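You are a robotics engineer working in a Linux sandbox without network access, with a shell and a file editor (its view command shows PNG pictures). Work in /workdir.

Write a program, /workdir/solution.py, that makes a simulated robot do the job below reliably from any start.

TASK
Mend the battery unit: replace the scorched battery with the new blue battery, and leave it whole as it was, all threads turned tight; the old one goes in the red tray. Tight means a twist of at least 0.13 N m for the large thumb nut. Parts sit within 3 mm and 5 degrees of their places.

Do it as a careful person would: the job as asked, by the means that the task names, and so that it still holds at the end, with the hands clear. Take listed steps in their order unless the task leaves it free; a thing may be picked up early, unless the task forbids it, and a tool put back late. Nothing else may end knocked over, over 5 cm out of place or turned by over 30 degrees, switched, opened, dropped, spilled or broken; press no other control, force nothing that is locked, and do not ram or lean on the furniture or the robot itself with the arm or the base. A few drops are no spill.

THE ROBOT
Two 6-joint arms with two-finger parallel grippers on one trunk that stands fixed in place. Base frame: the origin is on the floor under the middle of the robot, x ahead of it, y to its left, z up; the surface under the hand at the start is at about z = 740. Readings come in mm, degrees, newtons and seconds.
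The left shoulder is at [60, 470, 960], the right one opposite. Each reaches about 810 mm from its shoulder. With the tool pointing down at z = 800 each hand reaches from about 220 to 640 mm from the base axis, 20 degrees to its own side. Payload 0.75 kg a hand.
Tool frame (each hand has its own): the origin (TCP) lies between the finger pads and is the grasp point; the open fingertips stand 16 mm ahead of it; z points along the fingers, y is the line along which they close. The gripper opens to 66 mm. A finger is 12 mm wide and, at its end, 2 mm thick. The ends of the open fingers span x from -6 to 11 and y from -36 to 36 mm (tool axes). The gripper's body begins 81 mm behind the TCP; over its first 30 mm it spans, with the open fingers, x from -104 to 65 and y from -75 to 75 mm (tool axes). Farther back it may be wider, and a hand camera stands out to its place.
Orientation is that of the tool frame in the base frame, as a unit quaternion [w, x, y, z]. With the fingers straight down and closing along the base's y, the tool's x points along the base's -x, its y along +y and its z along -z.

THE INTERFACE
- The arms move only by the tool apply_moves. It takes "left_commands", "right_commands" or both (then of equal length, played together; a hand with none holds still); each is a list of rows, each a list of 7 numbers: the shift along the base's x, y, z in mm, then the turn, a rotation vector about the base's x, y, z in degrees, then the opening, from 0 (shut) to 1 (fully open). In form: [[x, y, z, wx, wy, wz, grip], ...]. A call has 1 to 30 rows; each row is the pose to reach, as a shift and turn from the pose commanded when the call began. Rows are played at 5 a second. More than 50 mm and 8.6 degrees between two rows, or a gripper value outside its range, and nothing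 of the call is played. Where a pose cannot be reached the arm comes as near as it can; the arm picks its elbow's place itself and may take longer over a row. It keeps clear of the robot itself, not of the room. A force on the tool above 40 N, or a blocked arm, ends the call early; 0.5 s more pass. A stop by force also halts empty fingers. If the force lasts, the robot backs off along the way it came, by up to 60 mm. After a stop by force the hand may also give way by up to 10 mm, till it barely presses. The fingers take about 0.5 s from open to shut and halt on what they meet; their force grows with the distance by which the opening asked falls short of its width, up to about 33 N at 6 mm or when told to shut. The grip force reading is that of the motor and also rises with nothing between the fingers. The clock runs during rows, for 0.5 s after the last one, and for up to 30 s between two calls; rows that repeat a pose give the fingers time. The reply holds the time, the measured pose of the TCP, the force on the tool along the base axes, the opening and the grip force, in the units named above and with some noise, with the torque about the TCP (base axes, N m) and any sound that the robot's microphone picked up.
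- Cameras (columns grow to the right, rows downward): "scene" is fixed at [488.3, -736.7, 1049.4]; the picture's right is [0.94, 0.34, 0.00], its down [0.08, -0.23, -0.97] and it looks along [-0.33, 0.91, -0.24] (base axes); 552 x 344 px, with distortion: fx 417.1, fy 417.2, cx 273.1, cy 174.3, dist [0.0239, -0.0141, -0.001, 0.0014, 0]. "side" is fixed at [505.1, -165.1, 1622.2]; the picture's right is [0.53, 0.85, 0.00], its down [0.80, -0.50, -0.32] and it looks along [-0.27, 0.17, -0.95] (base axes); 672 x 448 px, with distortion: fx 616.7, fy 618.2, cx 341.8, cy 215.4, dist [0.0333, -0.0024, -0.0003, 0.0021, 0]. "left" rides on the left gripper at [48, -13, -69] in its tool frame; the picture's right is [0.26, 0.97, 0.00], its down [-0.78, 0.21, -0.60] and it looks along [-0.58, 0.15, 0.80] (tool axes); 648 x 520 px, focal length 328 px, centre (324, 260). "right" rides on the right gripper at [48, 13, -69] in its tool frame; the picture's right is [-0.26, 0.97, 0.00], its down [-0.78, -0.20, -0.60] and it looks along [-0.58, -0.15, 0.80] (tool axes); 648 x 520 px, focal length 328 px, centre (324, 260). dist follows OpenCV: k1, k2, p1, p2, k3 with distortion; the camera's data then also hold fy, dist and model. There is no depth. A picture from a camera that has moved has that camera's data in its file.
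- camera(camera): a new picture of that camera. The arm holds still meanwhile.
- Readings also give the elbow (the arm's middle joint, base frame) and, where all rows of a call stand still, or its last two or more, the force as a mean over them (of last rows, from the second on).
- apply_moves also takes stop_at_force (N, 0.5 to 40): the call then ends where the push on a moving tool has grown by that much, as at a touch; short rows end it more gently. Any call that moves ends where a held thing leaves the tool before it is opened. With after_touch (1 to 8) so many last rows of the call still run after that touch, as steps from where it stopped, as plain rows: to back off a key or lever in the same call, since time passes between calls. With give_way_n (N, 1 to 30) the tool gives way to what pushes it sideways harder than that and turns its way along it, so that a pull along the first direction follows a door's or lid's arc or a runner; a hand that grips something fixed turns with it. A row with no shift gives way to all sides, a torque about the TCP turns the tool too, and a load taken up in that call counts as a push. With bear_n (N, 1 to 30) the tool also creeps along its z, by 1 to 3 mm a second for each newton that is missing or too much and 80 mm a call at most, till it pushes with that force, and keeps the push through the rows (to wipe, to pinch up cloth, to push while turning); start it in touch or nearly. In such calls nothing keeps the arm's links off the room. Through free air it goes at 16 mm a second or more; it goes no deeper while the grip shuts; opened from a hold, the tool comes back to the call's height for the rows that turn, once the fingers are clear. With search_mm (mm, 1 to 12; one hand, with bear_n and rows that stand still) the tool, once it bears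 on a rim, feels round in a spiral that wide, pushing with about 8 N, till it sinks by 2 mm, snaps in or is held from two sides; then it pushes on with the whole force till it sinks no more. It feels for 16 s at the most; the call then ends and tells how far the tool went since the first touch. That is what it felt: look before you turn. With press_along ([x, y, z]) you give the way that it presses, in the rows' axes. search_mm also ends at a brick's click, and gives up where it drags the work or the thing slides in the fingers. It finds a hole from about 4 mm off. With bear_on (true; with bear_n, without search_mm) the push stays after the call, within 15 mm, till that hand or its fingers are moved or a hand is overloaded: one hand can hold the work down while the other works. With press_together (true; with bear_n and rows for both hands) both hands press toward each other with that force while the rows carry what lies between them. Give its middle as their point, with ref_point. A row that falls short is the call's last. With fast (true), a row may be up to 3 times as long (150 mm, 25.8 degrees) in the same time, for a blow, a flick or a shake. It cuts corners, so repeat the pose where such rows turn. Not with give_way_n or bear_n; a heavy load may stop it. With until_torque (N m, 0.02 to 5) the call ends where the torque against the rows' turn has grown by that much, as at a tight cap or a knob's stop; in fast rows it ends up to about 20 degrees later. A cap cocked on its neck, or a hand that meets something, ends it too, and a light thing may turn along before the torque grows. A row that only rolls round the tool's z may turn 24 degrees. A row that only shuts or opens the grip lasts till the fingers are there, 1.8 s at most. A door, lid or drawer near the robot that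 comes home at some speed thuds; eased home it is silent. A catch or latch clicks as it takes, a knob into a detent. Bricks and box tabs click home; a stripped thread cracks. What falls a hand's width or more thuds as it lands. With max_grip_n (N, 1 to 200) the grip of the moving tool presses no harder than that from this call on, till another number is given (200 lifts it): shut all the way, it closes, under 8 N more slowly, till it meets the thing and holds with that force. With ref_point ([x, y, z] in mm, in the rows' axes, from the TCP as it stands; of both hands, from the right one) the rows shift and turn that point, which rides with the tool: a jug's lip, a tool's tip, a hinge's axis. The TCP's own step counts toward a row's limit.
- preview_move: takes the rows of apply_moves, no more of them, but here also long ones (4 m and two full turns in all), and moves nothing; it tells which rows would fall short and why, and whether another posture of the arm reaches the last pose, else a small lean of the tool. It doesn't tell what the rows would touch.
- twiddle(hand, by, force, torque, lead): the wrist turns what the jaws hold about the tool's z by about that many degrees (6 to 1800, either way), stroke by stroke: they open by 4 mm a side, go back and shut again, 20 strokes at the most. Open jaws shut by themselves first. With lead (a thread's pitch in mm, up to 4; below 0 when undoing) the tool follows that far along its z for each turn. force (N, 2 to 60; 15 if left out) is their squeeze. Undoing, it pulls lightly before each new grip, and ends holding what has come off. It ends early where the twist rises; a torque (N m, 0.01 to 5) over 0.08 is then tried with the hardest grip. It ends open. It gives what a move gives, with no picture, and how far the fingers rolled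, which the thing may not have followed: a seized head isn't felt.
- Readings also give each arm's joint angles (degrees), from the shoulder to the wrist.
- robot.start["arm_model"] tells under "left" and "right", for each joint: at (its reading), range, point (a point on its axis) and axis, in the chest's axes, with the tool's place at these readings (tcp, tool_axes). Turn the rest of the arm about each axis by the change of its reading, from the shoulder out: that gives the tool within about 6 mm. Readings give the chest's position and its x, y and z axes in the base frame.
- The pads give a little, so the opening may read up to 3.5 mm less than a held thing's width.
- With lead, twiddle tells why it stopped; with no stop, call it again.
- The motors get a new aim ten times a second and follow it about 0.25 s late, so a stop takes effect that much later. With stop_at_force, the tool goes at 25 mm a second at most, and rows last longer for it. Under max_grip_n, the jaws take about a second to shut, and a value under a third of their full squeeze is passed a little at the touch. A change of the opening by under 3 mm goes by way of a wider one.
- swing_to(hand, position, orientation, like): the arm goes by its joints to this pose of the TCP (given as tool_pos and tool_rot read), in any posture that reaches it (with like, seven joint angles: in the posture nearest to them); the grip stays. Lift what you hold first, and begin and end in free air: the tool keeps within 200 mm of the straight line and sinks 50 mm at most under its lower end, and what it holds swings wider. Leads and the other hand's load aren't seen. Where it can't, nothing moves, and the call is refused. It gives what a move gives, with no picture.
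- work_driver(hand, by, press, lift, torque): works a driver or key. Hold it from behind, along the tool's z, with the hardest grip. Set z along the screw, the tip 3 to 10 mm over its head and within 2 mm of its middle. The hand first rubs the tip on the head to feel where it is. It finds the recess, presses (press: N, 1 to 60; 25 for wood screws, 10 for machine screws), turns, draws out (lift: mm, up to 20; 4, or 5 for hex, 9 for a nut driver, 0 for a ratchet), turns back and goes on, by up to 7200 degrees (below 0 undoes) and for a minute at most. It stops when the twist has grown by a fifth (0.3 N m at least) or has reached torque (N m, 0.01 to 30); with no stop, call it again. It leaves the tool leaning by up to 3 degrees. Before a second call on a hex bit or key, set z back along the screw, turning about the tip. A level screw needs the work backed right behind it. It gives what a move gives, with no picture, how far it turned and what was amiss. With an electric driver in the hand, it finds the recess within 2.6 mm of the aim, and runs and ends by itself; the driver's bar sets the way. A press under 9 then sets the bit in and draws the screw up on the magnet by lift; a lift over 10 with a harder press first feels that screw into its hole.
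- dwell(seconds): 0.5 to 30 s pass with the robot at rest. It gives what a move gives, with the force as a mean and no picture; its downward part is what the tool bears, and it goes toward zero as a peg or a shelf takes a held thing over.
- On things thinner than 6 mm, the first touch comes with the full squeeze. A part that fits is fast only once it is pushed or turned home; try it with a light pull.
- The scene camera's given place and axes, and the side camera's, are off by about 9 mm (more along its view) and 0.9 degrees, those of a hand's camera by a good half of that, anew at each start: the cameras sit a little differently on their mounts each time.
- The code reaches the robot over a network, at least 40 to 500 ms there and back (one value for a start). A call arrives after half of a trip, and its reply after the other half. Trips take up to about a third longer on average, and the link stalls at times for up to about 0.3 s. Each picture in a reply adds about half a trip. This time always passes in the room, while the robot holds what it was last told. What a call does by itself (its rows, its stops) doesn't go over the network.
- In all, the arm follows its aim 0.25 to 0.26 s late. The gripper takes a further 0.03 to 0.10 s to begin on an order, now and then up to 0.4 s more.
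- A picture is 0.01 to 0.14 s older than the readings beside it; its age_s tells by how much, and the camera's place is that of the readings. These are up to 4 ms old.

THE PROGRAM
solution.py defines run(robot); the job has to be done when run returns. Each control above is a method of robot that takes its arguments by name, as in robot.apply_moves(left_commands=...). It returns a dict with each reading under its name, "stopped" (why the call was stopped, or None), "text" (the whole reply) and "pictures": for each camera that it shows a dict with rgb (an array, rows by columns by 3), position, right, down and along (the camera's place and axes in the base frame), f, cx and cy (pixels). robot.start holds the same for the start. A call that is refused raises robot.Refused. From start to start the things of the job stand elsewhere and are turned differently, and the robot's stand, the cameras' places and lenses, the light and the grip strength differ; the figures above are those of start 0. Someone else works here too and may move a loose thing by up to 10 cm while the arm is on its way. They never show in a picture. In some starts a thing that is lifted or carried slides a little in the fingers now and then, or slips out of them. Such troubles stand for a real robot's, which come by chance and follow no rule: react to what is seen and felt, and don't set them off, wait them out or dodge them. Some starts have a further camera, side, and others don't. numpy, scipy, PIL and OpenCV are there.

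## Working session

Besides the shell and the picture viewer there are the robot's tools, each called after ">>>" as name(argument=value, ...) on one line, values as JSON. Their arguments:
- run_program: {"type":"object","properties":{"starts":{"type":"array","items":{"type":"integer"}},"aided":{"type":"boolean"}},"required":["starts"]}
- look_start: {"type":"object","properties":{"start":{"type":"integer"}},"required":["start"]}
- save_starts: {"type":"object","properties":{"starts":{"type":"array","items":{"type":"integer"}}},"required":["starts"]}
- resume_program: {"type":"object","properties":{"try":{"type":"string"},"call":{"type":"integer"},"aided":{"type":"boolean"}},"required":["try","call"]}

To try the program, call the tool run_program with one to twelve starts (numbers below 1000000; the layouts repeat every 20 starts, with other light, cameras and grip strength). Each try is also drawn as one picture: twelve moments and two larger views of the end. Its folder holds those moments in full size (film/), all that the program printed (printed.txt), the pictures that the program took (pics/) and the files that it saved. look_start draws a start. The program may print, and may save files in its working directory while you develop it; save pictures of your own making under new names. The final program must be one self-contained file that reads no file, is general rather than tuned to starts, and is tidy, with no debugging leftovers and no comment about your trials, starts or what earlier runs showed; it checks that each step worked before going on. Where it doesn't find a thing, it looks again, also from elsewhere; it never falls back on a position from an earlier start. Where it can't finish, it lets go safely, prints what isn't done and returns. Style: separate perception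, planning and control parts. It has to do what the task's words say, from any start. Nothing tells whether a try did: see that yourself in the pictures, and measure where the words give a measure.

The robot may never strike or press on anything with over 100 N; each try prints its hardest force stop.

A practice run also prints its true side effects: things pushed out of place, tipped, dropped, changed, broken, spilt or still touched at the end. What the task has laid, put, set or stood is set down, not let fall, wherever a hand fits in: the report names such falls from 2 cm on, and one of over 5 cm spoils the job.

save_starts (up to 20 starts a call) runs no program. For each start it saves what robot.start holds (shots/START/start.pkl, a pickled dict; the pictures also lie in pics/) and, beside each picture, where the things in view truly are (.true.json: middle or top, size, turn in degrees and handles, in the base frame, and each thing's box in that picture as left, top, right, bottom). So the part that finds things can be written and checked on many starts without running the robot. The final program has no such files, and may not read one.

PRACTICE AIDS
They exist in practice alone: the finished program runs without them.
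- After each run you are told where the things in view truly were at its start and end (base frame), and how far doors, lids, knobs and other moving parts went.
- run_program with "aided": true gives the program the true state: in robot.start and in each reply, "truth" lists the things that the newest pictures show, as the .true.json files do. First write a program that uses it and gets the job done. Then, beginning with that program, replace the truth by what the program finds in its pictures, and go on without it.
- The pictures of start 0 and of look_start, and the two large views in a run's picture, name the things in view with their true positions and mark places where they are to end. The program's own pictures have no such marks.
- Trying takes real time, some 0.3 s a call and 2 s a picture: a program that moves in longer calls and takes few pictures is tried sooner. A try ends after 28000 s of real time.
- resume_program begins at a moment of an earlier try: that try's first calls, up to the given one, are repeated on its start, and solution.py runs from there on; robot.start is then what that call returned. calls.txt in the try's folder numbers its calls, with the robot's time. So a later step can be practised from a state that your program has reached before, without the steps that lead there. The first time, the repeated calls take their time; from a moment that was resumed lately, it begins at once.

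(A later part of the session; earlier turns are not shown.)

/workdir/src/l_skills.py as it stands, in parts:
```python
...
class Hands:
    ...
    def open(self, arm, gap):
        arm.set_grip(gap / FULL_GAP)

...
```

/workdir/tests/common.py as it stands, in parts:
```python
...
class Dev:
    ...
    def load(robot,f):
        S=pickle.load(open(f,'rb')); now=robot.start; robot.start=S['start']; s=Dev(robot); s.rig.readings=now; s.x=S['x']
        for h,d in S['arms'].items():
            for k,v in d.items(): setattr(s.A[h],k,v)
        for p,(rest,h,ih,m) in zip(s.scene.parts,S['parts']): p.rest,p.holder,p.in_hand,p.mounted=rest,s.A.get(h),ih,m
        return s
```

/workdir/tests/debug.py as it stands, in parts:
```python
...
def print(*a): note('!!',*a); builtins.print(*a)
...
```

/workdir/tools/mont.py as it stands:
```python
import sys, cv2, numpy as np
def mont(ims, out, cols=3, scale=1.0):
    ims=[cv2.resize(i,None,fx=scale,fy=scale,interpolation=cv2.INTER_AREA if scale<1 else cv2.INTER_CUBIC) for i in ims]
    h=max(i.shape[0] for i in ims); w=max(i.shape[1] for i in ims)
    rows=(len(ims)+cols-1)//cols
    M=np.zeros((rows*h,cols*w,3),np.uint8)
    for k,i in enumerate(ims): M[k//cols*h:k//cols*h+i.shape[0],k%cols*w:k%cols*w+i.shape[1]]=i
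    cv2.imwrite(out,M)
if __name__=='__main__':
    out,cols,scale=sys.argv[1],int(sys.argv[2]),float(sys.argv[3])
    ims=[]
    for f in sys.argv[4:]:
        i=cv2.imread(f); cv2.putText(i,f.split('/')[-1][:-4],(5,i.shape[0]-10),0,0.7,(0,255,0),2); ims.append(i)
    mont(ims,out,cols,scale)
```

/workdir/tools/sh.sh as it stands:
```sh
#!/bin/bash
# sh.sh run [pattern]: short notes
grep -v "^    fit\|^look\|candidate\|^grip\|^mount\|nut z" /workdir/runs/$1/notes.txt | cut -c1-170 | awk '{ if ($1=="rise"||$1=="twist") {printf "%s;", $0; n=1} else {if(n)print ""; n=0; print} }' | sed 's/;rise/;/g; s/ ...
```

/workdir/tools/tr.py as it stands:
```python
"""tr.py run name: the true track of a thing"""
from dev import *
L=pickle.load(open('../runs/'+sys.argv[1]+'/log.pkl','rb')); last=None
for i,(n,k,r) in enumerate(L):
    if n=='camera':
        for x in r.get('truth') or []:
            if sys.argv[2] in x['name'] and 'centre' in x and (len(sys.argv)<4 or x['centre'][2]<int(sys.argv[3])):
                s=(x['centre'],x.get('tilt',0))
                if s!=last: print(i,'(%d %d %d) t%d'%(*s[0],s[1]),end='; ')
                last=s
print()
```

>>> run_program(starts=[16,17,18,6,8,13], aided=true)

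```text
start 16: the program ran to its end; ended at 789 s after 422 calls; force stops 0; side effects: none; picture: runs/041_start16/film.png
truly, at the start (base frame, mm): blue battery middle [315.0, 44.0, 763.0], turned -90.0 degrees; blue battery middle [253.0, 198.0, 749.0], turned -156.0 degrees; yellow clamp bar middle [315.0, 10.0, 778.0], turned -90.0 degrees; large thumb nut middle [315.0, 10.0, 789.0], turned -90.0 degrees; scorched battery middle [315.0, -24.0, 763.0], turned -90.0 degrees; red tray top [287.0, -163.0, 744.0], turned -74.0 degrees; battery unit case middle [315.0, 10.0, 765.0], turned -90.0 degrees; insulating tape middle [445.0, 90.0, 749.0], turned -90.0 degrees; red tray middle [287.0, -163.0, 753.0], turned -74.0 degrees; small screw middle [499.0, 179.0, 756.0], turned 70.0 degrees; small screw middle [511.0, 221.0, 756.0], turned -24.0 degrees; steel parts dish middle [520.0, 200.0, 761.0], turned -90.0 degrees; small screw middle [531.0, 190.0, 756.0], turned 23.0 degrees; parts bin middle [540.0, -50.0, 802.0], turned -90.0 degrees; pencil middle [535.0, -195.0, 744.0], turned 8.0 degrees; red plug middle [351.0, -360.0, 746.0], turned -90.0 degrees
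truly, at the end (base frame, mm): blue battery middle [311.0, 47.0, 763.0], turned -90.0 degrees; blue battery middle [311.0, -21.0, 763.0], turned 90.0 degrees; yellow clamp bar middle [311.0, 13.0, 778.0], turned -90.0 degrees; large thumb nut middle [312.0, 13.0, 789.0], turned 113.0 degrees; scorched battery middle [289.0, -160.0, 753.0], turned -89.0 degrees; red tray top [287.0, -163.0, 744.0], turned -74.0 degrees; red plug middle [351.0, -360.0, 746.0], turned -90.0 degrees; red lead middle [265.0, -410.0, 743.0]; red plug middle [351.0, -460.0, 746.0], turned -90.0 degrees; red tray middle [287.0, -163.0, 753.0], turned -74.0 degrees; cell tester middle [495.0, 380.0, 754.0], turned -96.0 degrees; white plug middle [350.0, -512.0, 746.0], turned -90.0 degrees; small screw middle [511.0, 221.0, 756.0], turned -24.0 degrees; yellow plug middle [352.0, -564.0, 746.0], turned -90.0 degrees; small circuit board middle [450.0, 520.0, 744.0], turned -83.0 degrees; steel parts dish middle [520.0, 200.0, 761.0], turned -90.0 degrees
truly, parts that move: cell tester's contact clip turns from 0 (shut) to 100 (open) degrees: -0 at the start, -0 to -0 on the way, -0 at the end; tester's TEST key slides from 0 (shut) to 2 (open) mm: -0 at the start, -0 to -0 on the way, -0 at the end
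Trying to take off the clamp bar: the clamp bar has slipped out of the fingers.
Trying to put in the new battery: the new battery has slipped out of the fingers.
The thumb nut is tight at about 0.26 N m.
The battery unit is mended.

start 17: the program ran to its end; ended at 551 s after 341 calls; force stops 0; side effects: none; picture: runs/041_start17/film.png
truly, at the start (base frame, mm): blue battery middle [365.0, 94.0, 763.0], turned -90.0 degrees; blue battery middle [405.0, 315.0, 749.0], turned 60.0 degrees; yellow clamp bar middle [365.0, 60.0, 778.0], turned -90.0 degrees; large thumb nut middle [365.0, 60.0, 789.0], turned -90.0 degrees; scorched battery middle [365.0, 26.0, 763.0], turned -90.0 degrees; red tray top [354.0, -121.0, 744.0], turned -92.0 degrees; tester's TEST key middle [525.0, 407.0, 764.0], slid to -0.0 (shut 0.0, open 2.0); cell tester's contact clip middle [515.0, 433.0, 770.0], turned to -0.0 degrees (shut 0.0, open 100.0); small screw middle [549.0, 229.0, 756.0], turned 70.0 degrees; small screw middle [561.0, 271.0, 756.0], turned -24.0 degrees; insulating tape middle [495.0, 140.0, 749.0], turned -90.0 degrees; steel parts dish middle [570.0, 250.0, 761.0], turned -90.0 degrees; small screw middle [581.0, 240.0, 756.0], turned 23.0 degrees; red tray middle [354.0, -121.0, 753.0], turned -92.0 degrees; cell tester middle [545.0, 430.0, 754.0], turned -96.0 degrees; battery unit case middle [365.0, 60.0, 765.0], turned -90.0 degrees
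truly, at the end (base frame, mm): blue battery middle [367.0, 93.0, 763.0], turned -90.0 degrees; blue battery middle [368.0, 25.0, 763.0], turned -90.0 degrees; yellow clamp bar middle [367.0, 58.0, 778.0], turned -90.0 degrees; large thumb nut middle [367.0, 59.0, 789.0], turned 154.0 degrees; scorched battery middle [356.0, -119.0, 753.0], turned -91.0 degrees; red tray top [354.0, -121.0, 744.0], turned -92.0 degrees; red lead middle [315.0, -360.0, 743.0]; red plug middle [401.0, -310.0, 746.0], turned -90.0 degrees; red plug middle [401.0, -410.0, 746.0], turned -90.0 degrees; white plug middle [400.0, -462.0, 746.0], turned -90.0 degrees; yellow plug middle [402.0, -514.0, 746.0], turned -90.0 degrees; red tray middle [354.0, -121.0, 753.0], turned -92.0 degrees; cell tester's contact clip middle [515.0, 433.0, 770.0], turned to -0.0 degrees (shut 0.0, open 100.0); cell tester middle [545.0, 430.0, 754.0], turned -96.0 degrees; insulating tape middle [495.0, 140.0, 749.0], turned -90.0 degrees; battery unit case middle [367.0, 59.0, 765.0], turned -90.0 degrees
truly, parts that move: tester's TEST key slides from 0 (shut) to 2 (open) mm: -0 at the start, -0 to -0 on the way, -0 at the end; cell tester's contact clip turns from 0 (shut) to 100 (open) degrees: -0 at the start, -0 to -0 on the way, -0 at the end
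The thumb nut is tight at about 0.31 N m.
The battery unit is mended.

start 18: the program ran to its end; ended at 703 s after 388 calls; force stops 0; side effects: none; picture: runs/041_start18/film.png
truly, at the start (base frame, mm): blue battery middle [415.0, 44.0, 763.0], turned -90.0 degrees; blue battery middle [426.0, 186.0, 749.0], turned -126.0 degrees; yellow clamp bar middle [415.0, 10.0, 778.0], turned -90.0 degrees; large thumb nut middle [415.0, 10.0, 789.0], turned -90.0 degrees; scorched battery middle [415.0, -24.0, 763.0], turned -90.0 degrees; red tray top [382.0, -140.0, 744.0], turned -89.0 degrees; red tray middle [382.0, -140.0, 753.0], turned -89.0 degrees; battery unit case middle [415.0, 10.0, 765.0], turned -90.0 degrees; insulating tape middle [545.0, 90.0, 749.0], turned -90.0 degrees; parts bin middle [640.0, -50.0, 802.0], turned -90.0 degrees; red plug middle [451.0, -360.0, 746.0], turned -90.0 degrees; pencil middle [635.0, -195.0, 744.0], turned 8.0 degrees; red lead middle [365.0, -410.0, 743.0]
truly, at the end (base frame, mm): blue battery middle [416.0, 44.0, 763.0], turned -90.0 degrees; blue battery middle [416.0, -23.0, 763.0], turned -90.0 degrees; yellow clamp bar middle [416.0, 10.0, 778.0], turned -90.0 degrees; large thumb nut middle [416.0, 10.0, 789.0], turned -53.0 degrees; scorched battery middle [383.0, -140.0, 753.0], turned -89.0 degrees; red tray top [382.0, -140.0, 744.0], turned -89.0 degrees; red lead middle [365.0, -410.0, 743.0]; red plug middle [451.0, -360.0, 746.0], turned -90.0 degrees; red plug middle [451.0, -460.0, 746.0], turned -90.0 degrees; red tray middle [382.0, -140.0, 753.0], turned -89.0 degrees; white plug middle [451.0, -512.0, 746.0], turned -90.0 degrees; cell tester's contact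 clip middle [565.0, 383.0, 770.0], turned to -0.0 degrees (shut 0.0, open 100.0); tester's TEST key middle [574.0, 357.0, 764.0], slid to -0.0 (shut 0.0, open 2.0); yellow plug middle [453.0, -564.0, 746.0], turned -90.0 degrees; cell tester middle [595.0, 380.0, 754.0], turned -96.0 degrees; small circuit board middle [550.0, 520.0, 744.0], turned -83.0 degrees
truly, parts that move: cell tester's contact clip turns from 0 (shut) to 100 (open) degrees: -0 at the start, -0 to -0 on the way, -0 at the end; tester's TEST key slides from 0 (shut) to 2 (open) mm: -0 at the start, -0 to -0 on the way, -0 at the end
Trying to put on the thumb nut: the thumb nut has been moved.
The thumb nut is tight at about 0.27 N m.
The battery unit is mended.

start 6: the program ran to its end; ended at 602 s after 329 calls; force stops 0; side effects: none; picture: runs/041_start6/film.png
truly, at the start (base frame, mm): blue battery middle [365.0, -56.0, 763.0], turned -90.0 degrees; blue battery middle [443.0, 124.0, 749.0], turned -147.0 degrees; yellow clamp bar middle [365.0, -90.0, 778.0], turned -90.0 degrees; large thumb nut middle [365.0, -90.0, 789.0], turned -90.0 degrees; scorched battery middle [365.0, -124.0, 763.0], turned -90.0 degrees; red tray top [284.0, -294.0, 744.0], turned -88.0 degrees; red plug middle [401.0, -460.0, 746.0], turned -90.0 degrees; red tray middle [284.0, -294.0, 753.0], turned -88.0 degrees; red lead middle [315.0, -510.0, 743.0]; pencil middle [585.0, -295.0, 744.0], turned 8.0 degrees; red plug middle [401.0, -560.0, 746.0], turned -90.0 degrees; white plug middle [400.0, -612.0, 746.0], turned -90.0 degrees; battery unit case middle [365.0, -90.0, 765.0], turned -90.0 degrees; parts bin middle [590.0, -150.0, 802.0], turned -90.0 degrees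; yellow plug middle [402.0, -664.0, 746.0], turned -90.0 degrees; insulating tape middle [495.0, -10.0, 749.0], turned -90.0 degrees
truly, at the end (base frame, mm): blue battery middle [366.0, -56.0, 763.0], turned -91.0 degrees; blue battery middle [364.0, -124.0, 763.0], turned -91.0 degrees; yellow clamp bar middle [366.0, -89.0, 778.0], turned -91.0 degrees; large thumb nut middle [365.0, -90.0, 789.0], turned 2.0 degrees; scorched battery middle [285.0, -292.0, 753.0], turned -101.0 degrees; red tray top [284.0, -294.0, 744.0], turned -88.0 degrees; red tray middle [284.0, -294.0, 753.0], turned -88.0 degrees; red plug middle [401.0, -460.0, 746.0], turned -90.0 degrees; red lead middle [315.0, -510.0, 743.0]; cell tester's contact clip middle [515.0, 283.0, 770.0], turned to -0.0 degrees (shut 0.0, open 100.0); tester's TEST key middle [525.0, 257.0, 764.0], slid to -0.0 (shut 0.0, open 2.0); small circuit board middle [500.0, 420.0, 744.0], turned -83.0 degrees; battery unit case middle [365.0, -90.0, 765.0], turned -91.0 degrees; cell tester middle [545.0, 280.0, 754.0], turned -96.0 degrees; rechargeable cell middle [538.0, 375.0, 742.0], turned -66.0 degrees; red plug middle [401.0, -560.0, 746.0], turned -90.0 degrees
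truly, parts that move: cell tester's contact clip turns from 0 (shut) to 100 (open) degrees: -0 at the start, -0 to -0 on the way, -0 at the end; tester's TEST key slides from 0 (shut) to 2 (open) mm: -0 at the start, -0 to -0 on the way, -0 at the end
The thumb nut is tight at about 0.31 N m.
The battery unit is mended.

start 8: the program ran to its end; ended at 756 s after 301 calls; force stops 1, the hardest at 40 N; side effects: bu pack1 is still touched; picture: runs/041_start8/film.png
truly, at the start (base frame, mm): blue battery middle [365.0, -6.0, 763.0], turned -90.0 degrees; blue battery middle [335.0, 160.0, 749.0], turned -28.0 degrees; yellow clamp bar middle [365.0, -40.0, 778.0], turned -90.0 degrees; large thumb nut middle [365.0, -40.0, 789.0], turned -90.0 degrees; scorched battery middle [365.0, -74.0, 763.0], turned -90.0 degrees; red tray top [331.0, -219.0, 744.0], turned -76.0 degrees; red tray middle [331.0, -219.0, 753.0], turned -76.0 degrees; battery unit case middle [365.0, -40.0, 765.0], turned -90.0 degrees; red plug middle [401.0, -410.0, 746.0], turned -90.0 degrees; parts bin middle [590.0, -100.0, 802.0], turned -90.0 degrees; pencil middle [585.0, -245.0, 744.0], turned 8.0 degrees; red lead middle [315.0, -460.0, 743.0]; insulating tape middle [495.0, 40.0, 749.0], turned -90.0 degrees; red plug middle [401.0, -510.0, 746.0], turned -90.0 degrees; used adapter board middle [645.0, -85.0, 748.0], turned -104.0 degrees; used adapter board middle [678.0, -120.0, 748.0], turned -82.0 degrees
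truly, at the end (base frame, mm): blue battery middle [365.0, -5.0, 763.0], turned -90.0 degrees; blue battery middle [255.0, -59.0, 764.0], turned 176.0 degrees; yellow clamp bar middle [438.0, -199.0, 745.0], turned -91.0 degrees; large thumb nut middle [276.0, -128.0, 746.0], turned -73.0 degrees; scorched battery middle [334.0, -216.0, 753.0], turned -106.0 degrees; red tray top [331.0, -219.0, 744.0], turned -76.0 degrees; battery unit case middle [365.0, -39.0, 765.0], turned -90.0 degrees; red tray middle [331.0, -219.0, 753.0], turned -76.0 degrees; insulating tape middle [495.0, 40.0, 749.0], turned -90.0 degrees; cell tester middle [545.0, 330.0, 754.0], turned -96.0 degrees; parts bin middle [598.0, -94.0, 802.0], turned -90.0 degrees; steel parts dish middle [570.0, 150.0, 761.0], turned -90.0 degrees; pencil middle [585.0, -245.0, 744.0], turned 8.0 degrees; used adapter board middle [653.0, -78.0, 748.0], turned -104.0 degrees; red plug middle [401.0, -410.0, 746.0], turned -90.0 degrees; red lead middle [315.0, -460.0, 743.0]
truly, parts that move: cell tester's contact clip turns from 0 (shut) to 100 (open) degrees: -0 at the start, -0 to -0 on the way, -0 at the end; tester's TEST key slides from 0 (shut) to 2 (open) mm: -0 at the start, -0 to -0 on the way, -0 at the end
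Trying to take off the clamp bar: something is in the way of the clamp bar.
Trying to put in the new battery: the new battery has slipped out of the fingers.
Trying to put in the new battery: the new battery has slipped out of the fingers.
Trying to put in the new battery: the new battery has slipped out of the fingers.
Trying to put in the new battery: the new battery has slipped out of the fingers.
Trying to put in the new battery: the new battery isn't where it was.
Trying to put in the new battery: the new battery isn't where it was.
Trying to put in the new battery: the new battery isn't where it was.
Trying to put in the new battery: the new battery hangs askew in the fingers.
Trying to put in the new battery: something is in the way of the new battery.
Could not draw the hands back: something is in the way of the new battery.
Not done: put in the new battery; put on the clamp bar; put on the thumb nut; turn the thumb nut tight.

start 13: the program ran to its end; ended at 765 s after 402 calls; force stops 0; side effects: none; picture: runs/041_start13/film.png
truly, at the start (base frame, mm): blue battery middle [365.0, 44.0, 763.0], turned -90.0 degrees; blue battery middle [261.0, 137.0, 749.0], turned -113.0 degrees; yellow clamp bar middle [365.0, 10.0, 778.0], turned -90.0 degrees; large thumb nut middle [365.0, 10.0, 789.0], turned -90.0 degrees; scorched battery middle [365.0, -24.0, 763.0], turned -90.0 degrees; red tray top [317.0, -153.0, 744.0], turned -103.0 degrees; red tray middle [317.0, -153.0, 753.0], turned -103.0 degrees; battery unit case middle [365.0, 10.0, 765.0], turned -90.0 degrees; red plug middle [401.0, -360.0, 746.0], turned -90.0 degrees; pencil middle [585.0, -195.0, 744.0], turned 8.0 degrees; parts bin middle [590.0, -50.0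, 802.0], turned -90.0 degrees; red lead middle [315.0, -410.0, 743.0]; red plug middle [401.0, -460.0, 746.0], turned -90.0 degrees; insulating tape middle [495.0, 90.0, 749.0], turned -90.0 degrees; used adapter board middle [645.0, -35.0, 748.0], turned -104.0 degrees; used adapter board middle [678.0, -70.0, 748.0], turned -82.0 degrees
truly, at the end (base frame, mm): blue battery middle [365.0, 46.0, 763.0], turned -92.0 degrees; blue battery middle [363.0, -21.0, 763.0], turned 88.0 degrees; yellow clamp bar middle [364.0, 12.0, 778.0], turned -92.0 degrees; large thumb nut middle [364.0, 12.0, 789.0], turned -66.0 degrees; scorched battery middle [318.0, -151.0, 753.0], turned -103.0 degrees; red tray top [317.0, -153.0, 744.0], turned -103.0 degrees; red lead middle [315.0, -410.0, 743.0]; red plug middle [401.0, -360.0, 746.0], turned -90.0 degrees; red plug middle [401.0, -460.0, 746.0], turned -90.0 degrees; red tray middle [317.0, -153.0, 753.0], turned -103.0 degrees; cell tester's contact clip middle [515.0, 383.0, 770.0], turned to -0.0 degrees (shut 0.0, open 100.0); white plug middle [400.0, -512.0, 746.0], turned -90.0 degrees; cell tester middle [545.0, 380.0, 754.0], turned -96.0 degrees; yellow plug middle [402.0, -564.0, 746.0], turned -90.0 degrees; small circuit board middle [500.0, 520.0, 744.0], turned -83.0 degrees; rechargeable cell middle [538.0, 475.0, 742.0], turned -66.0 degrees
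truly, parts that move: cell tester's contact clip turns from 0 (shut) to 100 (open) degrees: -0 at the start, -0 to -0 on the way, -0 at the end; tester's TEST key slides from 0 (shut) to 2 (open) mm: -0 at the start, -0 to -0 on the way, -0 at the end
Trying to put on the clamp bar: the clamp bar has slipped out of the fingers.
The thumb nut is tight at about 0.28 N m.
The battery unit is mended.
```

```bash
cd /workdir/tools; ./sh.sh 041_start8 | grep -v "^    nut\|^at \|^rise\|^pull" | cut -c1-190 | sed -n '4,90p'; python3 tr.py 041_start8 "bin"; python3 - <<'E'
from dev import *
L=pickle.load(open('../runs/041_start8/log.pkl','rb')); last=None
for i,(n,k,r) in enumerate(L):
    if n=='camera':
        for x in r.get('truth') or []:
            if x['name']=='blue battery' and np.linalg.norm(np.array(x['centre'])-(365,-6,763))>6:
                s=(x['centre'],x['yaw'],x['tilt'])
                if s!=last: print(i,'(%d %d %d) y%d t%d'%(*s[0],s[1],s[2]),end='; ')
                last=s
E
```

```text
park thumb nut [-90. -90.   6.] -89.87 143.91
down thumb nut -0.54
   identify thumb nut [(0, np.float64(1.14), [283.0, -130.0, 746.0])]
== take off the clamp bar 0 call 88 t 187.30
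in hand [ 1.31 -0.01 11.86] [-0.81 -0.69] 27.40
park clamp bar [  70. -160.    5.] -0.36 197.80
down clamp bar 16.57
!! Trying to take off the clamp bar: something is in the way of the clamp bar.
== take off the clamp bar 1 call 103 t 221.30
in hand [ 1.16 -0.11 12.57] [-0.28 -0.44] 27.40
park clamp bar [  70. -160.    5.] -0.59 194.02
down clamp bar 1.83
== lay the scorched battery in the tray 0 call 114 t 241.40
fetch scorched battery 0 right False 19 roll 127.00 tilt 0.00
in hand [17.36 -0.24 17.55] [0.06 0.26] 36.20
down scorched battery 0.18
== put in the new battery 0 call 136 t 287.10
fetch new battery 0 left True 55 roll -68.00 tilt 0.00
stopped stopped in row 9 (left hand): the held thing left the tool; the commanded pose is now the measured one 0.00
!! Trying to put in the new battery: the new battery has slipped out of the fingers.
== put in the new battery 1 call 150 t 322.10
inspect left new battery [339.84 156.96 749.5 ] call 159
   identify new battery [(0, 145.65, [341.0, 159.0, 749.0]), (0, 143.97, [341.0, 159.0, 749.0]), (180, 79.75, [342.0, 159.0, 749.0]), (180, 78.07, [342.0, 159.0, 749.0])]
fetch new battery 0 left True 55 roll -68.00 tilt 0.00
stopped stopped in row 10 (left hand): the held thing left the tool; the commanded pose is now the measured one 0.00
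!! Trying to put in the new battery: the new battery has slipped out of the fingers.
== put in the new battery 2 call 168 t 368.00
inspect left new battery [339.33 155.45 749.5 ] call 177
   identify new battery [(0, 147.88, [341.0, 157.0, 749.0]), (0, 145.87, [341.0, 157.0, 749.0]), (180, 79.85, [341.0, 157.0, 749.0]), (180, 77.82, [341.0, 157.0, 749.0])]
fetch new battery 0 left True 55 roll -68.00 tilt 0.00
in hand [20.08 -0.06 12.88] [-0.19 -0.07] 36.40
park new battery [-110.    20.     9.5] 91.81 55.54
down new battery -0.14
fetch new battery 0 right False 58 roll -153.00 tilt 0.00
in hand [18.91 -0.13 12.9 ] [0.27 0.38] 36.20
stopped stopped in row 29 (right hand): the held thing left the tool; the commanded pose is now the measured one 0.00
!! Trying to put in the new battery: the new battery has slipped out of the fingers.
== put in the new battery 3 call 211 t 475.10
inspect right new battery [287.92 -47.61 773.1 ] call 220
   identify new battery [(0, 135.34, [294.0, -46.0, 762.0]), (180, 54.57, [294.0, -46.0, 763.0]), (90, 30.6, [296.0, -39.0, 756.0])]
fetch new battery 0 right True 1143 roll 123.00 tilt 16.00
   identify new battery [(0, 136.0, [294.0, -46.0, 762.0])]
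   identify new battery [(0, 108.31, [295.0, -46.0, 762.0])]
stopped stopped in row 8 (right hand): the held thing left the tool; the commanded pose is now the measured one 0.00
!! Trying to put in the new battery: the new battery has slipped out of the fingers.
== put in the new battery 4 call 232 t 549.40
inspect right new battery [284.34 -44.91 773.1 ] call 242
   identify new battery [(0, 135.9, [291.0, -46.0, 761.0]), (180, 54.72, [291.0, -46.0, 762.0])]
fetch new battery 0 right False 87 roll -59.00 tilt 0.00
   identify new battery []
!! Trying to put in the new battery: the new battery isn't where it was.
== put in the new battery 5 call 244 t 588.70
inspect right new battery [286.05 -44.44 773.1 ] call 252
   identify new battery [(0, 135.35, [291.0, -46.0, 761.0]), (180, 50.6, [291.0, -46.0, 762.0])]
fetch new battery 0 right False 87 roll -59.00 tilt 0.00
   identify new battery []
!! Trying to put in the new battery: the new battery isn't where it was.
== put in the new battery 6 call 254 t 618.70
inspect right new battery [283.71 -43.4  773.1 ] call 262
   identify new battery [(0, 135.58, [291.0, -46.0, 761.0]), (180, 50.68, [291.0, -46.0, 762.0])]
fetch new battery 0 right False 87 roll -59.00 tilt 0.00
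   identify new battery []
!! Trying to put in the new battery: the new battery isn't where it was.
== put in the new battery 7 call 264 t 650.60
inspect right new battery [283.81 -43.1  773.1 ] call 272
   identify new battery [(0, 130.28, [291.0, -46.0, 761.0]), (0, 120.67, [291.0, -46.0, 761.0]), (90, 44.93, [294.0, -53.0, 755.0]), (180, 39.38, [291.0, -46.0, 762.0])]
fetch new battery 0 right False 87 roll -59.00 tilt 0.00
   identify new battery [(0, 132.02, [291.0, -46.0, 761.0]), (90, 27.91, [292.0, -53.0, 755.0])]
   identify new battery [(0, 133.83, [291.0, -46.0, 761.0]), (0, 131.78, [291.0, -46.0, 761.0]), (180, 46.1, [291.0, -46.0, 761.0]), (180, 39.89, [291.0, -46.0, 761.0])]
in hand [18.3   0.   12.94] [-0.37 -0.6 ] 33.70
!! Trying to put in the new battery: the new battery hangs askew in the fingers.
== put in the new battery 8 call 286 t 718.10
in hand [22.47  0.32  0.96] [22.15  0.13] 33.70
park new battery [-110.   -20.     9.5] 88.79 3172.17
down new battery 13.86
!! Trying to put in the new battery: something is in the way of the new battery.
in hand [22.45  0.2   1.03] [22.01  0.4 ] 33.70
park new battery [-110.   -20.     9.5] 87.44 3161.13
stopped stopped in row 9 (right hand): the force on the tool passed its limit at 40 N (the readings are from after the stop); the commanded pose is now the me 33.70
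down new battery 14.06
!! Could not draw the hands back: something is in the way of the new battery.
!! Not done: put in the new battery; put on the clamp bar; put on the thumb nut; turn the thumb nut tight.
5 (590 -100 802) t0; 106 (598 -94 802) t0; 
5 (335 160 749) y-28 t0; 153 (336 159 749) y-29 t0; 171 (335 157 749) y-29 t0; 189 (335 158 785) y-29 t0; 191 (253 -17 783) y1 t1; 197 (254 -21 749) y2 t0; 209 (253 -23 783) y1 t0; 214 (288 -45 762) y90 t24; 236 (285 -45 761) y90 t23; 284 (285 -46 804) y89 t23; 286 (361 -73 817) y88 t23; 289 (360 -75 823) y89 t22; 291 (255 -60 798) y179 t1; 296 (254 -57 788) y177 t1; 298 (255 -60 786) y177 t1; 
```

```bash
cd /workdir; wc -l src/*.py; cat src/n_job.py
```

```text
   115 src/a_geometry.py
    41 src/b_shapes.py
   227 src/c_view.py
   145 src/d_fit.py
   204 src/e_models.py
   453 src/f_scene.py
   224 src/h_plan.py
   274 src/k_arm.py
   401 src/l_skills.py
   154 src/m_thread.py
   137 src/n_job.py
  2375 total


# ======================================================================================
# The job
# ======================================================================================

class Job:
    """The steps.  Each starts from wherever the parts are, so it can be taken up again after a mishap."""

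    ATTEMPTS = 9

    def __init__(self, robot):
        rig = Rig(robot)
        self.troubles = (Trouble, robot.Refused)
        self.arms = [Arm(rig, side) for side in ("left", "right")]
        self.scene = Scene(self.arms)
        bench = BenchMap(self.scene)
        self.planner = Planner(self.scene, bench, self.arms)
        self.hands = Hands(rig, self.arms, self.scene, bench, self.planner)
        self.turner = NutTurner(self.hands)
        self.steps = [("look over the bench", self.find_again),
                      ("take off the thumb nut", self.take_off_nut),
                      ("take off the clamp bar", lambda: self.set_aside(self.scene.bar)),
                      ("lay the scorched battery in the tray", self.discard_old),
                      ("put in the new battery", lambda: self.mount(self.scene.new)),
                      ("put on the clamp bar", lambda: self.mount(self.scene.bar)),
                      ("put on the thumb nut", self.put_on_nut),
                      ("turn the thumb nut tight", self.tighten)]

    def fetch(self, part, goals):
        """Get the part into a hand that reaches one of the goals.  On the way it may have to be slid free,
        turned upright or handed on by the bench."""
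        for _ in range(6):
            if self.planner.hemmed_in(part):
                self.hands.drag(part)
                continue
            move, relayed = self.planner.next_move(part, goals)
            if move.arm is None:
                break
            note('fetch', part.name, part.lying, move.arm.side, relayed, round(move.cost), 'roll', move.arm.roll_at(part.pose @ move.grasp).round(), 'tilt', tilt_of(part.pose @ move.grasp))  #dbg
            if not part.holder:
                self.hands.pick(move.arm, part, move.grasp)
            if not relayed:
                return move
            if goals.exact and part.lying == UPSIDE_DOWN:
                self.hands.turn_over(move.arm)
            self.hands.park(part.holder, goals)
        raise Trouble(f"no hand can bring the {part.name} to its place")

    def set_aside(self, part):
        if part.perched and self.planner.hemmed_in(part):
            self.hands.drag(part)
        if part.mounted or part.perched:
            move = self.planner.choose(part, self.planner.parking(part, self.planner.seat(part)))
            if move.arm is None:
                raise Trouble(f"no hand can set the {part.name} aside")
            self.hands.pick(move.arm, part, move.grasp)
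        if part.holder:
            self.hands.park(part.holder, self.planner.seat(part))

    def take_off_nut(self):
        if self.scene.nut.mounted:
            self.turner.unscrew()
        self.set_aside(self.scene.nut)

    def discard_old(self):
        old = self.scene.old
        if not self.scene.in_tray(old):
            self.hands.lay_in_tray(self.fetch(old, self.planner.tray()).arm)
        if not self.scene.in_tray(old):
            raise Trouble("the scorched battery isn't in the tray")

    def mount(self, part):
        if not part.mounted:
            move = self.fetch(part, self.planner.seat(part))
            self.hands.fit_in(move.arm, move.goal)

    def put_on_nut(self):
        nut = self.scene.nut
        if not nut.mounted:
            self.turner.start(self.fetch(nut, self.planner.seat(nut)).arm)

    def tighten(self):
        self.put_on_nut()
        print(f"The thumb nut is tight at about {self.turner.tighten():.2f} N m.")

    def free_hands(self):
        """Set down what is held, and let go of whatever else is between the fingers."""
        for arm in self.arms:
            part = self.scene.held(arm)
            if part:
                self.hands.lift(arm)
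                self.hands.park(arm, self.planner.tray() if part is self.scene.old else self.planner.seat(part))
            elif arm.grip == 0:
                self.hands.open(arm, max(arm.gap + 12, 42))

    def find_again(self):
        hands = self.hands
        for part in self.scene.parts:
            if hands.surveyed and not part.known and part.pose is not None:
                hands.seek(part)
        if not (hands.surveyed and all(part.known for part in self.scene.parts)):
            hands.survey()

    def attempt(self, name, step):
        for attempt in range(self.ATTEMPTS):
            try:
                note('==', name, attempt, 'call', len(self.hands.rig.robot.log) - 1, 't', self.hands.rig.readings['time_s']); snapshot(self)  #dbg
                if attempt:
                    self.free_hands()
                    self.find_again()
                step()
                return True
            except self.troubles as trouble:
                print(f"Trying to {name}: {trouble}.")
        return False

    def finish(self):
        try:
            self.free_hands()
            for arm in self.arms:
                self.hands.rest(arm)
        except self.troubles as trouble:
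            print(f"Could not draw the hands back: {trouble}.")

    def do(self):
        left = [name for name, _ in self.steps]
        for name, step in self.steps:
            if not self.attempt(name, step):
                break
            left.remove(name)
        self.finish()
        print("Not done: " + "; ".join(left) + "." if left else "The battery unit is mended.")


def run(robot):
    Job(robot).do()
```

```bash
cd /workdir; cat src/l_skills.py
```

```text
# ======================================================================================
# Control: looking, picking up, setting down and fitting in
# ======================================================================================

class Trouble(Exception):
    """A step did not work out."""


class Hands:
    """What the two hands can do.  One works at a time while the other rests out of its way."""

    SAFE_HEIGHT = BENCH + 135
    # Where to try when a part catches: along the tool's x and y, and a twist.  The camera tells x least well.
    ASIDE = ((0, 0, 0), (1.5, 0, 0.7), (-1.5, 0, -0.7), (0, 1.2, -0.4), (0, -1.2, 0.4))

    def __init__(self, rig, arms, scene, bench, planner):
        self.rig, self.arms, self.scene, self.bench, self.planner = rig, arms, scene, bench, planner
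        self.resting, self.calibrated = set(), set()
        self.surveyed = False
        self.touched = False    # the case may have been pushed since the last picture

    # ---- moving

    def check_hold(self, arm):
        part = self.scene.held(arm)
        if part and arm.gap < 0.6 * self.planner.grip(part).width:
            part.lose()
            raise Trouble(f"the {part.name} has slipped out of the fingers")

    def press(self, arm, *targets, stride=2.0, wait=3, touching=True):
        """A slow move that may end in touch; returns why it was stopped, or None."""
        self.touched |= touching and outside(self.scene.case.pose, targets[-1][:3, 3], CASE_HALF) < 40
        stopped = arm.travel(*targets, stride=stride, wait=wait, touching=touching)
        if stopped:
            note('stopped', stopped[:150], arm.gap)  #dbg
            arm.set_grip(arm.grip)
        self.check_hold(arm)
        return stopped

    def move(self, arm, *targets, stride=25.0, wait=3):
        """A move through free air."""
        stopped = self.press(arm, *targets, stride=stride, wait=wait, touching=False)
        if stopped:
            raise Trouble(f"the {arm.side} arm was stopped ({stopped})")

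    def _rise(self, arm):
        """The poses by which the hand gets straight up to the safe height."""
        tool = arm.tool
        if tool[2, 3] > self.SAFE_HEIGHT - 10:
            return []
        clear = raised(tool, max(BENCH + 85 - tool[2, 3], 0))
        return [clear, arm.within_reach(raised(tool, self.SAFE_HEIGHT - tool[2, 3]))]

    def rest(self, arm):
        if arm not in self.resting:
            place = self.planner.resting_place(arm)
            if self._rise(arm):
                self.move(arm, *self._rise(arm), place, wait=0)
            arm.swing(place[:3, 3])
            self.resting.add(arm)

    def use(self, arm):
        for other in self.arms:
            if other is not arm:
                self.rest(other)
        self.resting.discard(arm)

    def approach(self, arm, target):
        """Bring the empty hand over the top of everything to a pose above the work."""
        self.use(arm)
        over = arm.within_reach(raised(target, max(self.SAFE_HEIGHT - target[2, 3], 0)))
        self.move(arm, *self._rise(arm), over, arm.within_reach(target, 5))

    def open(self, arm, gap):
        arm.set_grip(gap / FULL_GAP)

    # ---- looking

    def picture(self, arm):
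        if self.touched:
            self.scene.registration.loosen_case(1.5, 1.0)
            self.touched = False
        self.scene.registration.follow(arm)
        return Sight(View(self.rig.call("camera", camera=arm.side)["pictures"][arm.side]), arm)

    def look(self, arm, part):
        """A picture in which the part is found; whatever the hand holds is followed as well."""
        scene, sight = self.scene, self.picture(arm)
        note('look', arm.side, part.name, 'call', len(self.rig.robot.log) - 1)  #dbg
        self.check_hold(arm)
        if scene.held(arm):
            scene.track_held(sight)
        if part is not scene.case:
            scene.track(sight, scene.case)
        if not part.holder and not scene.find(sight, part):
            if part is scene.case:
                self.surveyed = False
            else:
                part.lose()
            raise Trouble(f"the {part.name} isn't where it was")
        return sight

    def _calibrate(self, arm, sights):
        mount, fit = max((calibrate_mount(sight.view, arm.mount, arm.gap) for sight in sights),
                         key=lambda result: result[1].support)
        note('mount', arm.side, round(fit.support, 2), offset(arm.mount, mount))  #dbg
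        if fit.support > 0.5:
            arm.mount = mount
            self.calibrated.add(arm)

    def survey(self):
        """Look over the bench from high up, find every part that isn't known, and map the free places."""
        scene, sights, self.surveyed = self.scene, [], False
        for wide in (False, True):
            for arm in self.arms:
                self.rest(arm)
                self.use(arm)
                self.open(arm, FULL_GAP)
                own = []
                for viewpoint in self.planner.viewpoints(arm, wide):
                    self.move(arm, viewpoint, stride=35)
                    own.append(self.picture(arm))
                if arm not in self.calibrated:
                    self._calibrate(arm, own)
                self.surveyed |= any([scene.find(sight, scene.case) for sight in own])
                sights += own
            if self.surveyed:
                self.bench.draw(sights)
                if all([part.known or self._find_in(sights, part) for part in scene.parts]):
                    return self.bench.mark_clutter()
        missing = [part for part in scene.parts if not part.known] or [scene.case]
        raise Trouble(f"the {missing[0].name} is nowhere to be seen")

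    def inspect(self, part, expected):
        """Look closely at where a part is expected; tells whether it lies about there."""
        arm, tool = self.planner.close_view(part, expected[:3, 3])
        arm.grip = 1.0
        self.approach(arm, tool)
        sight = self.picture(arm)
        note('inspect', arm.side, part.name, expected[:3, 3], 'call', len(self.rig.robot.log) - 1)  #dbg
        self.scene.track(sight, self.scene.case)
        return self.scene.identify(sight, part, expected)

    def _find_in(self, sights, part):
        """Find a part with the help of pictures from afar.  One that may have fallen is looked at closely."""
        if part.pose is None or part is self.scene.tray:
            return self.scene.locate(sights, part)
        guesses = []
        for _, guess in self.scene.hints(sights, part, fallen=True):
            if all(length(guess[:2, 3] - other[:2, 3]) > 25 for other in guesses):
                guesses.append(guess)
        if part is self.scene.nut and length(self.scene.off_seat(part, part.pose)[0][:2]) < 15:
            guesses.insert(1, self.scene.seat(part))
        return any(self.inspect(part, guess) for guess in guesses[:4])

    def seek(self, part):
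        """Look for a part around the place where it was last; tells whether it was found."""
        arm = max(self.arms, key=lambda arm: arm.spare_reach(hand_pose(part.pose[:3, 3])))
        arm.grip, sights = 1.0, []
        for tool in self.planner.lookouts(arm, part.pose[:3, 3]):
            self.approach(arm, tool)
            sights.append(self.picture(arm))
            note('lookout', arm.side, part.name, 'call', len(self.rig.robot.log) - 1)  #dbg
            self.scene.track(sights[-1], self.scene.case)
        return self._find_in(sights, part)

    # ---- picking up and setting down

    def close_on(self, arm, part, grasp):
        """Go the last way down, and shut the fingers on the part."""
        target = part.pose @ grasp
        self.press(arm, target, stride=5)
        arm.settle(target, (1, 1, 1.5, 1.2, 1.2, 3 if part is self.scene.nut else 1), 4)
        note('at', part.name, motion(target, arm.tool))  #dbg
        if part is self.scene.old and part.mounted:    # only its upper half stands out of the pocket
            arm.bear(3)
        arm.set_grip(0, max_grip_n=200)
        if abs(arm.gap - self.planner.grip(part).width) > 4.5:
            self.planner.misses.append(target)
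            if not part.mounted:
                part.lose()
            raise Trouble(f"the fingers have missed the {part.name}")

    def pick(self, arm, part, grasp):
        scene, planned, lying = self.scene, part.pose, part.lying
        arm.grip = self.planner.grip(part).opening / FULL_GAP
        self.approach(arm, raised(planned @ grasp, 55))
        for height in (20, None):
            self.look(arm, scene.case if part.mounted else part)
            change = offset(planned, part.pose)
            if length(change[:2]) > 25 or abs(change[5]) > 15 or part.lying != lying:
                raise Trouble(f"the {part.name} has been moved")
            if height:
                self.move(arm, arm.within_reach(raised(part.pose @ grasp, height), 5), stride=12)
        self.close_on(arm, part, grasp)
        part.attach(arm)
        self.lift(arm)

    def lift(self, arm):
        """Draw the held part straight up, clear of what it sat in, and see how it is held."""
        part = self.scene.held(arm)
        self.press(arm, raised(arm.tool, 15), stride=3)
        self.move(arm, self.planner.route(part, part.pose)[0], stride=6)
        self.look(arm, part)
        note('in hand', part.in_hand[:3, 3], part.in_hand[:2, 2] * 57.3, arm.gap)  #dbg

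    def carry_to(self, arm, goal):
        self.move(arm, *self.planner.route(self.scene.held(arm), goal))

    def let_go(self, arm):
        arm.bear(-0.5)
        self.open(arm, arm.gap + 12)
        self.move(arm, arm.tool @ pose((0, 0, -35)), stride=8)

    def set_down(self, arm, goal):
        """Lower the held part until it stands, and let go."""
        part = self.scene.held(arm)
        target = goal @ inverse(part.in_hand)
        self.move(arm, raised(target, 10), stride=8)
        self.press(arm, raised(target, -4), stride=3)
        height = part.pose[2, 3] - goal[2, 3]
        note('down', part.name, height)  #dbg
        if height > 7:
            raise Trouble(f"something is in the way of the {part.name}")
        part.put(level_pose(*part.pose[:2, 3], goal[2, 3], yaw_of(part.pose)))
        self.let_go(arm)
        if tilt_of(goal) < 5:
            self.look(arm, part)
        else:
            part.lose()
            if not self.inspect(part, part.pose):
                raise Trouble(f"the {part.name} has rolled away")

    def park(self, arm, onward):
        """Set the held part down on a free place of the bench."""
        part = self.scene.held(arm)
        for _ in range(4):
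            move = self.planner.choose(part, self.planner.parking(part, onward))
            if move.goal is None:
                break
            note('park', part.name, move.goal[:3, 3] - self.scene.case.pose[:3, 3], yaw_of(move.goal), move.cost)  #dbg
            self.carry_to(arm, move.goal)
            self.bench.recheck(self.look(arm, part))
            if self.planner.room(part, move.goal[None])[0] > 4:
                return self.set_down(arm, move.goal)
        raise Trouble(f"there is no free place for the {part.name}")

    def lay_in_tray(self, arm):
        part = self.scene.held(arm)
        for _ in range(4):
            move = self.planner.choose(part, self.planner.tray())
            if move.goal is None:
                break
            self.carry_to(arm, move.goal)
            before = self.scene.tray.pose
            self.look(arm, self.scene.tray)
            change = self.scene.tray.pose[:3, 3] - before[:3, 3]
            if length(change) < 15:
                return self.set_down(arm, pose(change) @ move.goal)
        raise Trouble("cannot get over the tray")

    # ---- putting right what has fallen

    def drag(self, part):
        """Press on the part's top with the shut fingertips, and slide it to where there is more room."""
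        arm, tool, shift = self.planner.drag(part)
        note('drag', part.name, shift)  #dbg
        arm.grip = 0.02
        self.approach(arm, raised(tool, 30))
        self.press(arm, raised(tool, -2), stride=3)
        self.press(arm, pose(shift) @ raised(arm.tool, -5), stride=4)
        self.move(arm, raised(arm.tool, 40), stride=8)
        part.lose()
        if not self.inspect(part, pose(shift) @ part.pose):
            raise Trouble(f"the {part.name} has slid away")

    def _take_over(self, giver, taker, grasp):
        """With the hands facing each other, close in on the giver's part by sight and take it."""
        part, scene = self.scene.held(giver), self.scene
        seen, leeway = part.pose, scene.FOUND
        for back in (55, 30, 16):
            self.move(taker, seen @ part.body @ grasp @ pose((0, 0, -back)), stride=10)
            self.check_hold(giver)
            sight = self.picture(taker)
            fit = scene.fit(sight, part, seen, leeway)
            note('take over', back, 'call', len(self.rig.robot.log) - 1, fit is not None and offset(seen, fit))  #dbg
            if fit is None:
                raise Trouble(f"the {part.name} isn't seen in the other hand")
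            seen, leeway = fit, scene.HELD
        target = seen @ part.body @ grasp
        self.move(taker, target, stride=3)
        taker.settle(target, (1, 1, 1, 2, 2, 2), 5)
        note('taker at', offset(target, taker.tool))  #dbg
        taker.set_grip(0, max_grip_n=200)
        if abs(taker.gap - self.planner.grip(part).width) > 4.5:
            self.open(taker, FULL_GAP)
            raise Trouble(f"the other hand has missed the {part.name}")
        self.open(giver, giver.gap + 14)
        part.put(seen @ part.body)
        part.lying = UPRIGHT
        part.attach(taker)

    def turn_over(self, giver):
        """Turn the held part over by passing it to the other hand."""
        part, taker = self.scene.held(giver), next(arm for arm in self.arms if arm is not giver)
        meeting, grasp = self.planner.meeting(giver, taker, part)
        apart = pose((0, 0, -110))
        stations = {giver: meeting @ apart, taker: meeting @ part.in_hand @ part.body @ grasp @ apart}
        self.move(giver, *self._rise(giver), hand_pose(stations[giver][:3, 3]), wait=0)
        self.resting.clear()
        try:
            self.open(taker, self.planner.grip(part).opening + 6)
            self.move(giver, stations[giver])
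            self.move(taker, stations[taker])
            self.move(giver, meeting, stride=15)
            self._take_over(giver, taker, grasp)
        finally:
            for arm in sorted(self.arms, key=lambda arm: arm is part.holder):
                away = hand_pose(stations[arm][:3, 3]) if arm is part.holder else self.planner.resting_place(arm)
                arm.travel(stations[arm], stride=10, wait=0)
                arm.travel(away)
        self.use(taker)
        self.look(taker, part)

    # ---- fitting in

    def over_seat(self, part, yaw, height, aside=(0, 0, 0)):
        """The tool's pose with which the held part stands so high over its seat."""
        x, y, twist = aside
        return self.scene.seat(part) @ level_pose(0, 0, height, yaw + twist) @ inverse(part.in_hand) @ pose((x, y, 0))

    def _height(self, part):
        return self.scene.off_seat(part, part.pose)[0][2]

    def _hover(self, arm, yaw, height, aside=(0, 0, 0)):
        spin = 5.0 if self.scene.held(arm) is self.scene.nut else 0.35
        arm.settle(self.over_seat(self.scene.held(arm), yaw, height, aside), (0.4, 0.4, 2.5, 0.8, 0.8, spin), 4)
        self.check_hold(arm)

    def line_up(self, arm, yaw, entry, aside=(0, 0, 0)):
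        """Hold the part just above the height at which it would first touch, and right over its seat."""
        part, scene = self.scene.held(arm), self.scene
        self.carry_to(arm, scene.seat(part) @ level_pose(0, 0, 0, yaw))
        before = scene.case.pose
        self.look(arm, scene.case)
        if length(scene.case.pose[:2, 3] - before[:2, 3]) > 15:
            raise Trouble("the unit has been moved")
        if not part.sits_well:
            raise Trouble(f"the {part.name} hangs askew in the fingers")
        self.move(arm, self.over_seat(part, yaw, entry + 6), stride=5)
        for _ in range(3):
            self._hover(arm, yaw, entry + 5)
            self.look(arm, scene.case)
            miss = motion(arm.tool, self.over_seat(part, yaw, entry + 5))
            note('line up', miss)  #dbg
            if length(miss[:2]) < 1.5 and (abs(miss[5]) < 1 or part is scene.nut):
                break
        self._hover(arm, yaw, entry + 4, aside)

    def _pass(self, arm, yaw, entry):
        """Lower the part past a rim at this height; where it catches, lift it and try a little aside.
        Tells whether it passed."""
        part = self.scene.held(arm)
        for aside in self.ASIDE:
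            if any(aside):
                self.press(arm, self.over_seat(part, yaw, entry + 4, aside))
                self._hover(arm, yaw, entry + 3, aside)
            self.press(arm, self.over_seat(part, yaw, entry - 6, aside))
            note('pass', entry, aside, self.scene.off_seat(part, part.pose))  #dbg
            if self._height(part) < entry - 2.5:
                return True
        return False

    def fit_in(self, arm, goal):
        """Put the held battery into its pocket, or the bar onto the stud and the pins."""
        part, scene = self.scene.held(arm), self.scene
        yaw = 180.0 * round(yaw_of(inverse(scene.seat(part)) @ goal) / 180)
        foot = scene.seat(part)[2, 3] - part.half[2] - BENCH
        entries = [top - foot for top in ((STUD_TOP, PIN_TOP) if part is scene.bar else (DECK,))]
        for _ in range(3):
            self.line_up(arm, yaw, entries[0])
            if all(self._pass(arm, yaw, entry) for entry in entries):
                tips_below = TIP_Z - part.in_hand[2, 3]
                home = 0.0 if part is scene.bar else max(tips_below, 0.0)    # the fingertips meet the deck first
                self.press(arm, self.over_seat(part, yaw, home - 4), stride=3)
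                note('home', home, scene.off_seat(part, part.pose))  #dbg
                part.put(scene.seat(part), mounted=True)
                self.let_go(arm)
                return self.confirm_seated(arm, part)
            self.press(arm, raised(arm.tool, entries[0] + 8 - self._height(part)), stride=3)
        raise Trouble(f"the {part.name} doesn't go into its place")

    def confirm_seated(self, arm, part):
        scene = self.scene
        seen = scene.fit(self.look(arm, scene.case), part, part.pose, scene.HELD)
        note('seated', seen is not None and scene.off_seat(part, seen))  #dbg
        if seen is None or not scene.seated(part, seen):
            part.lose()
            raise Trouble(f"the {part.name} isn't seated")
```

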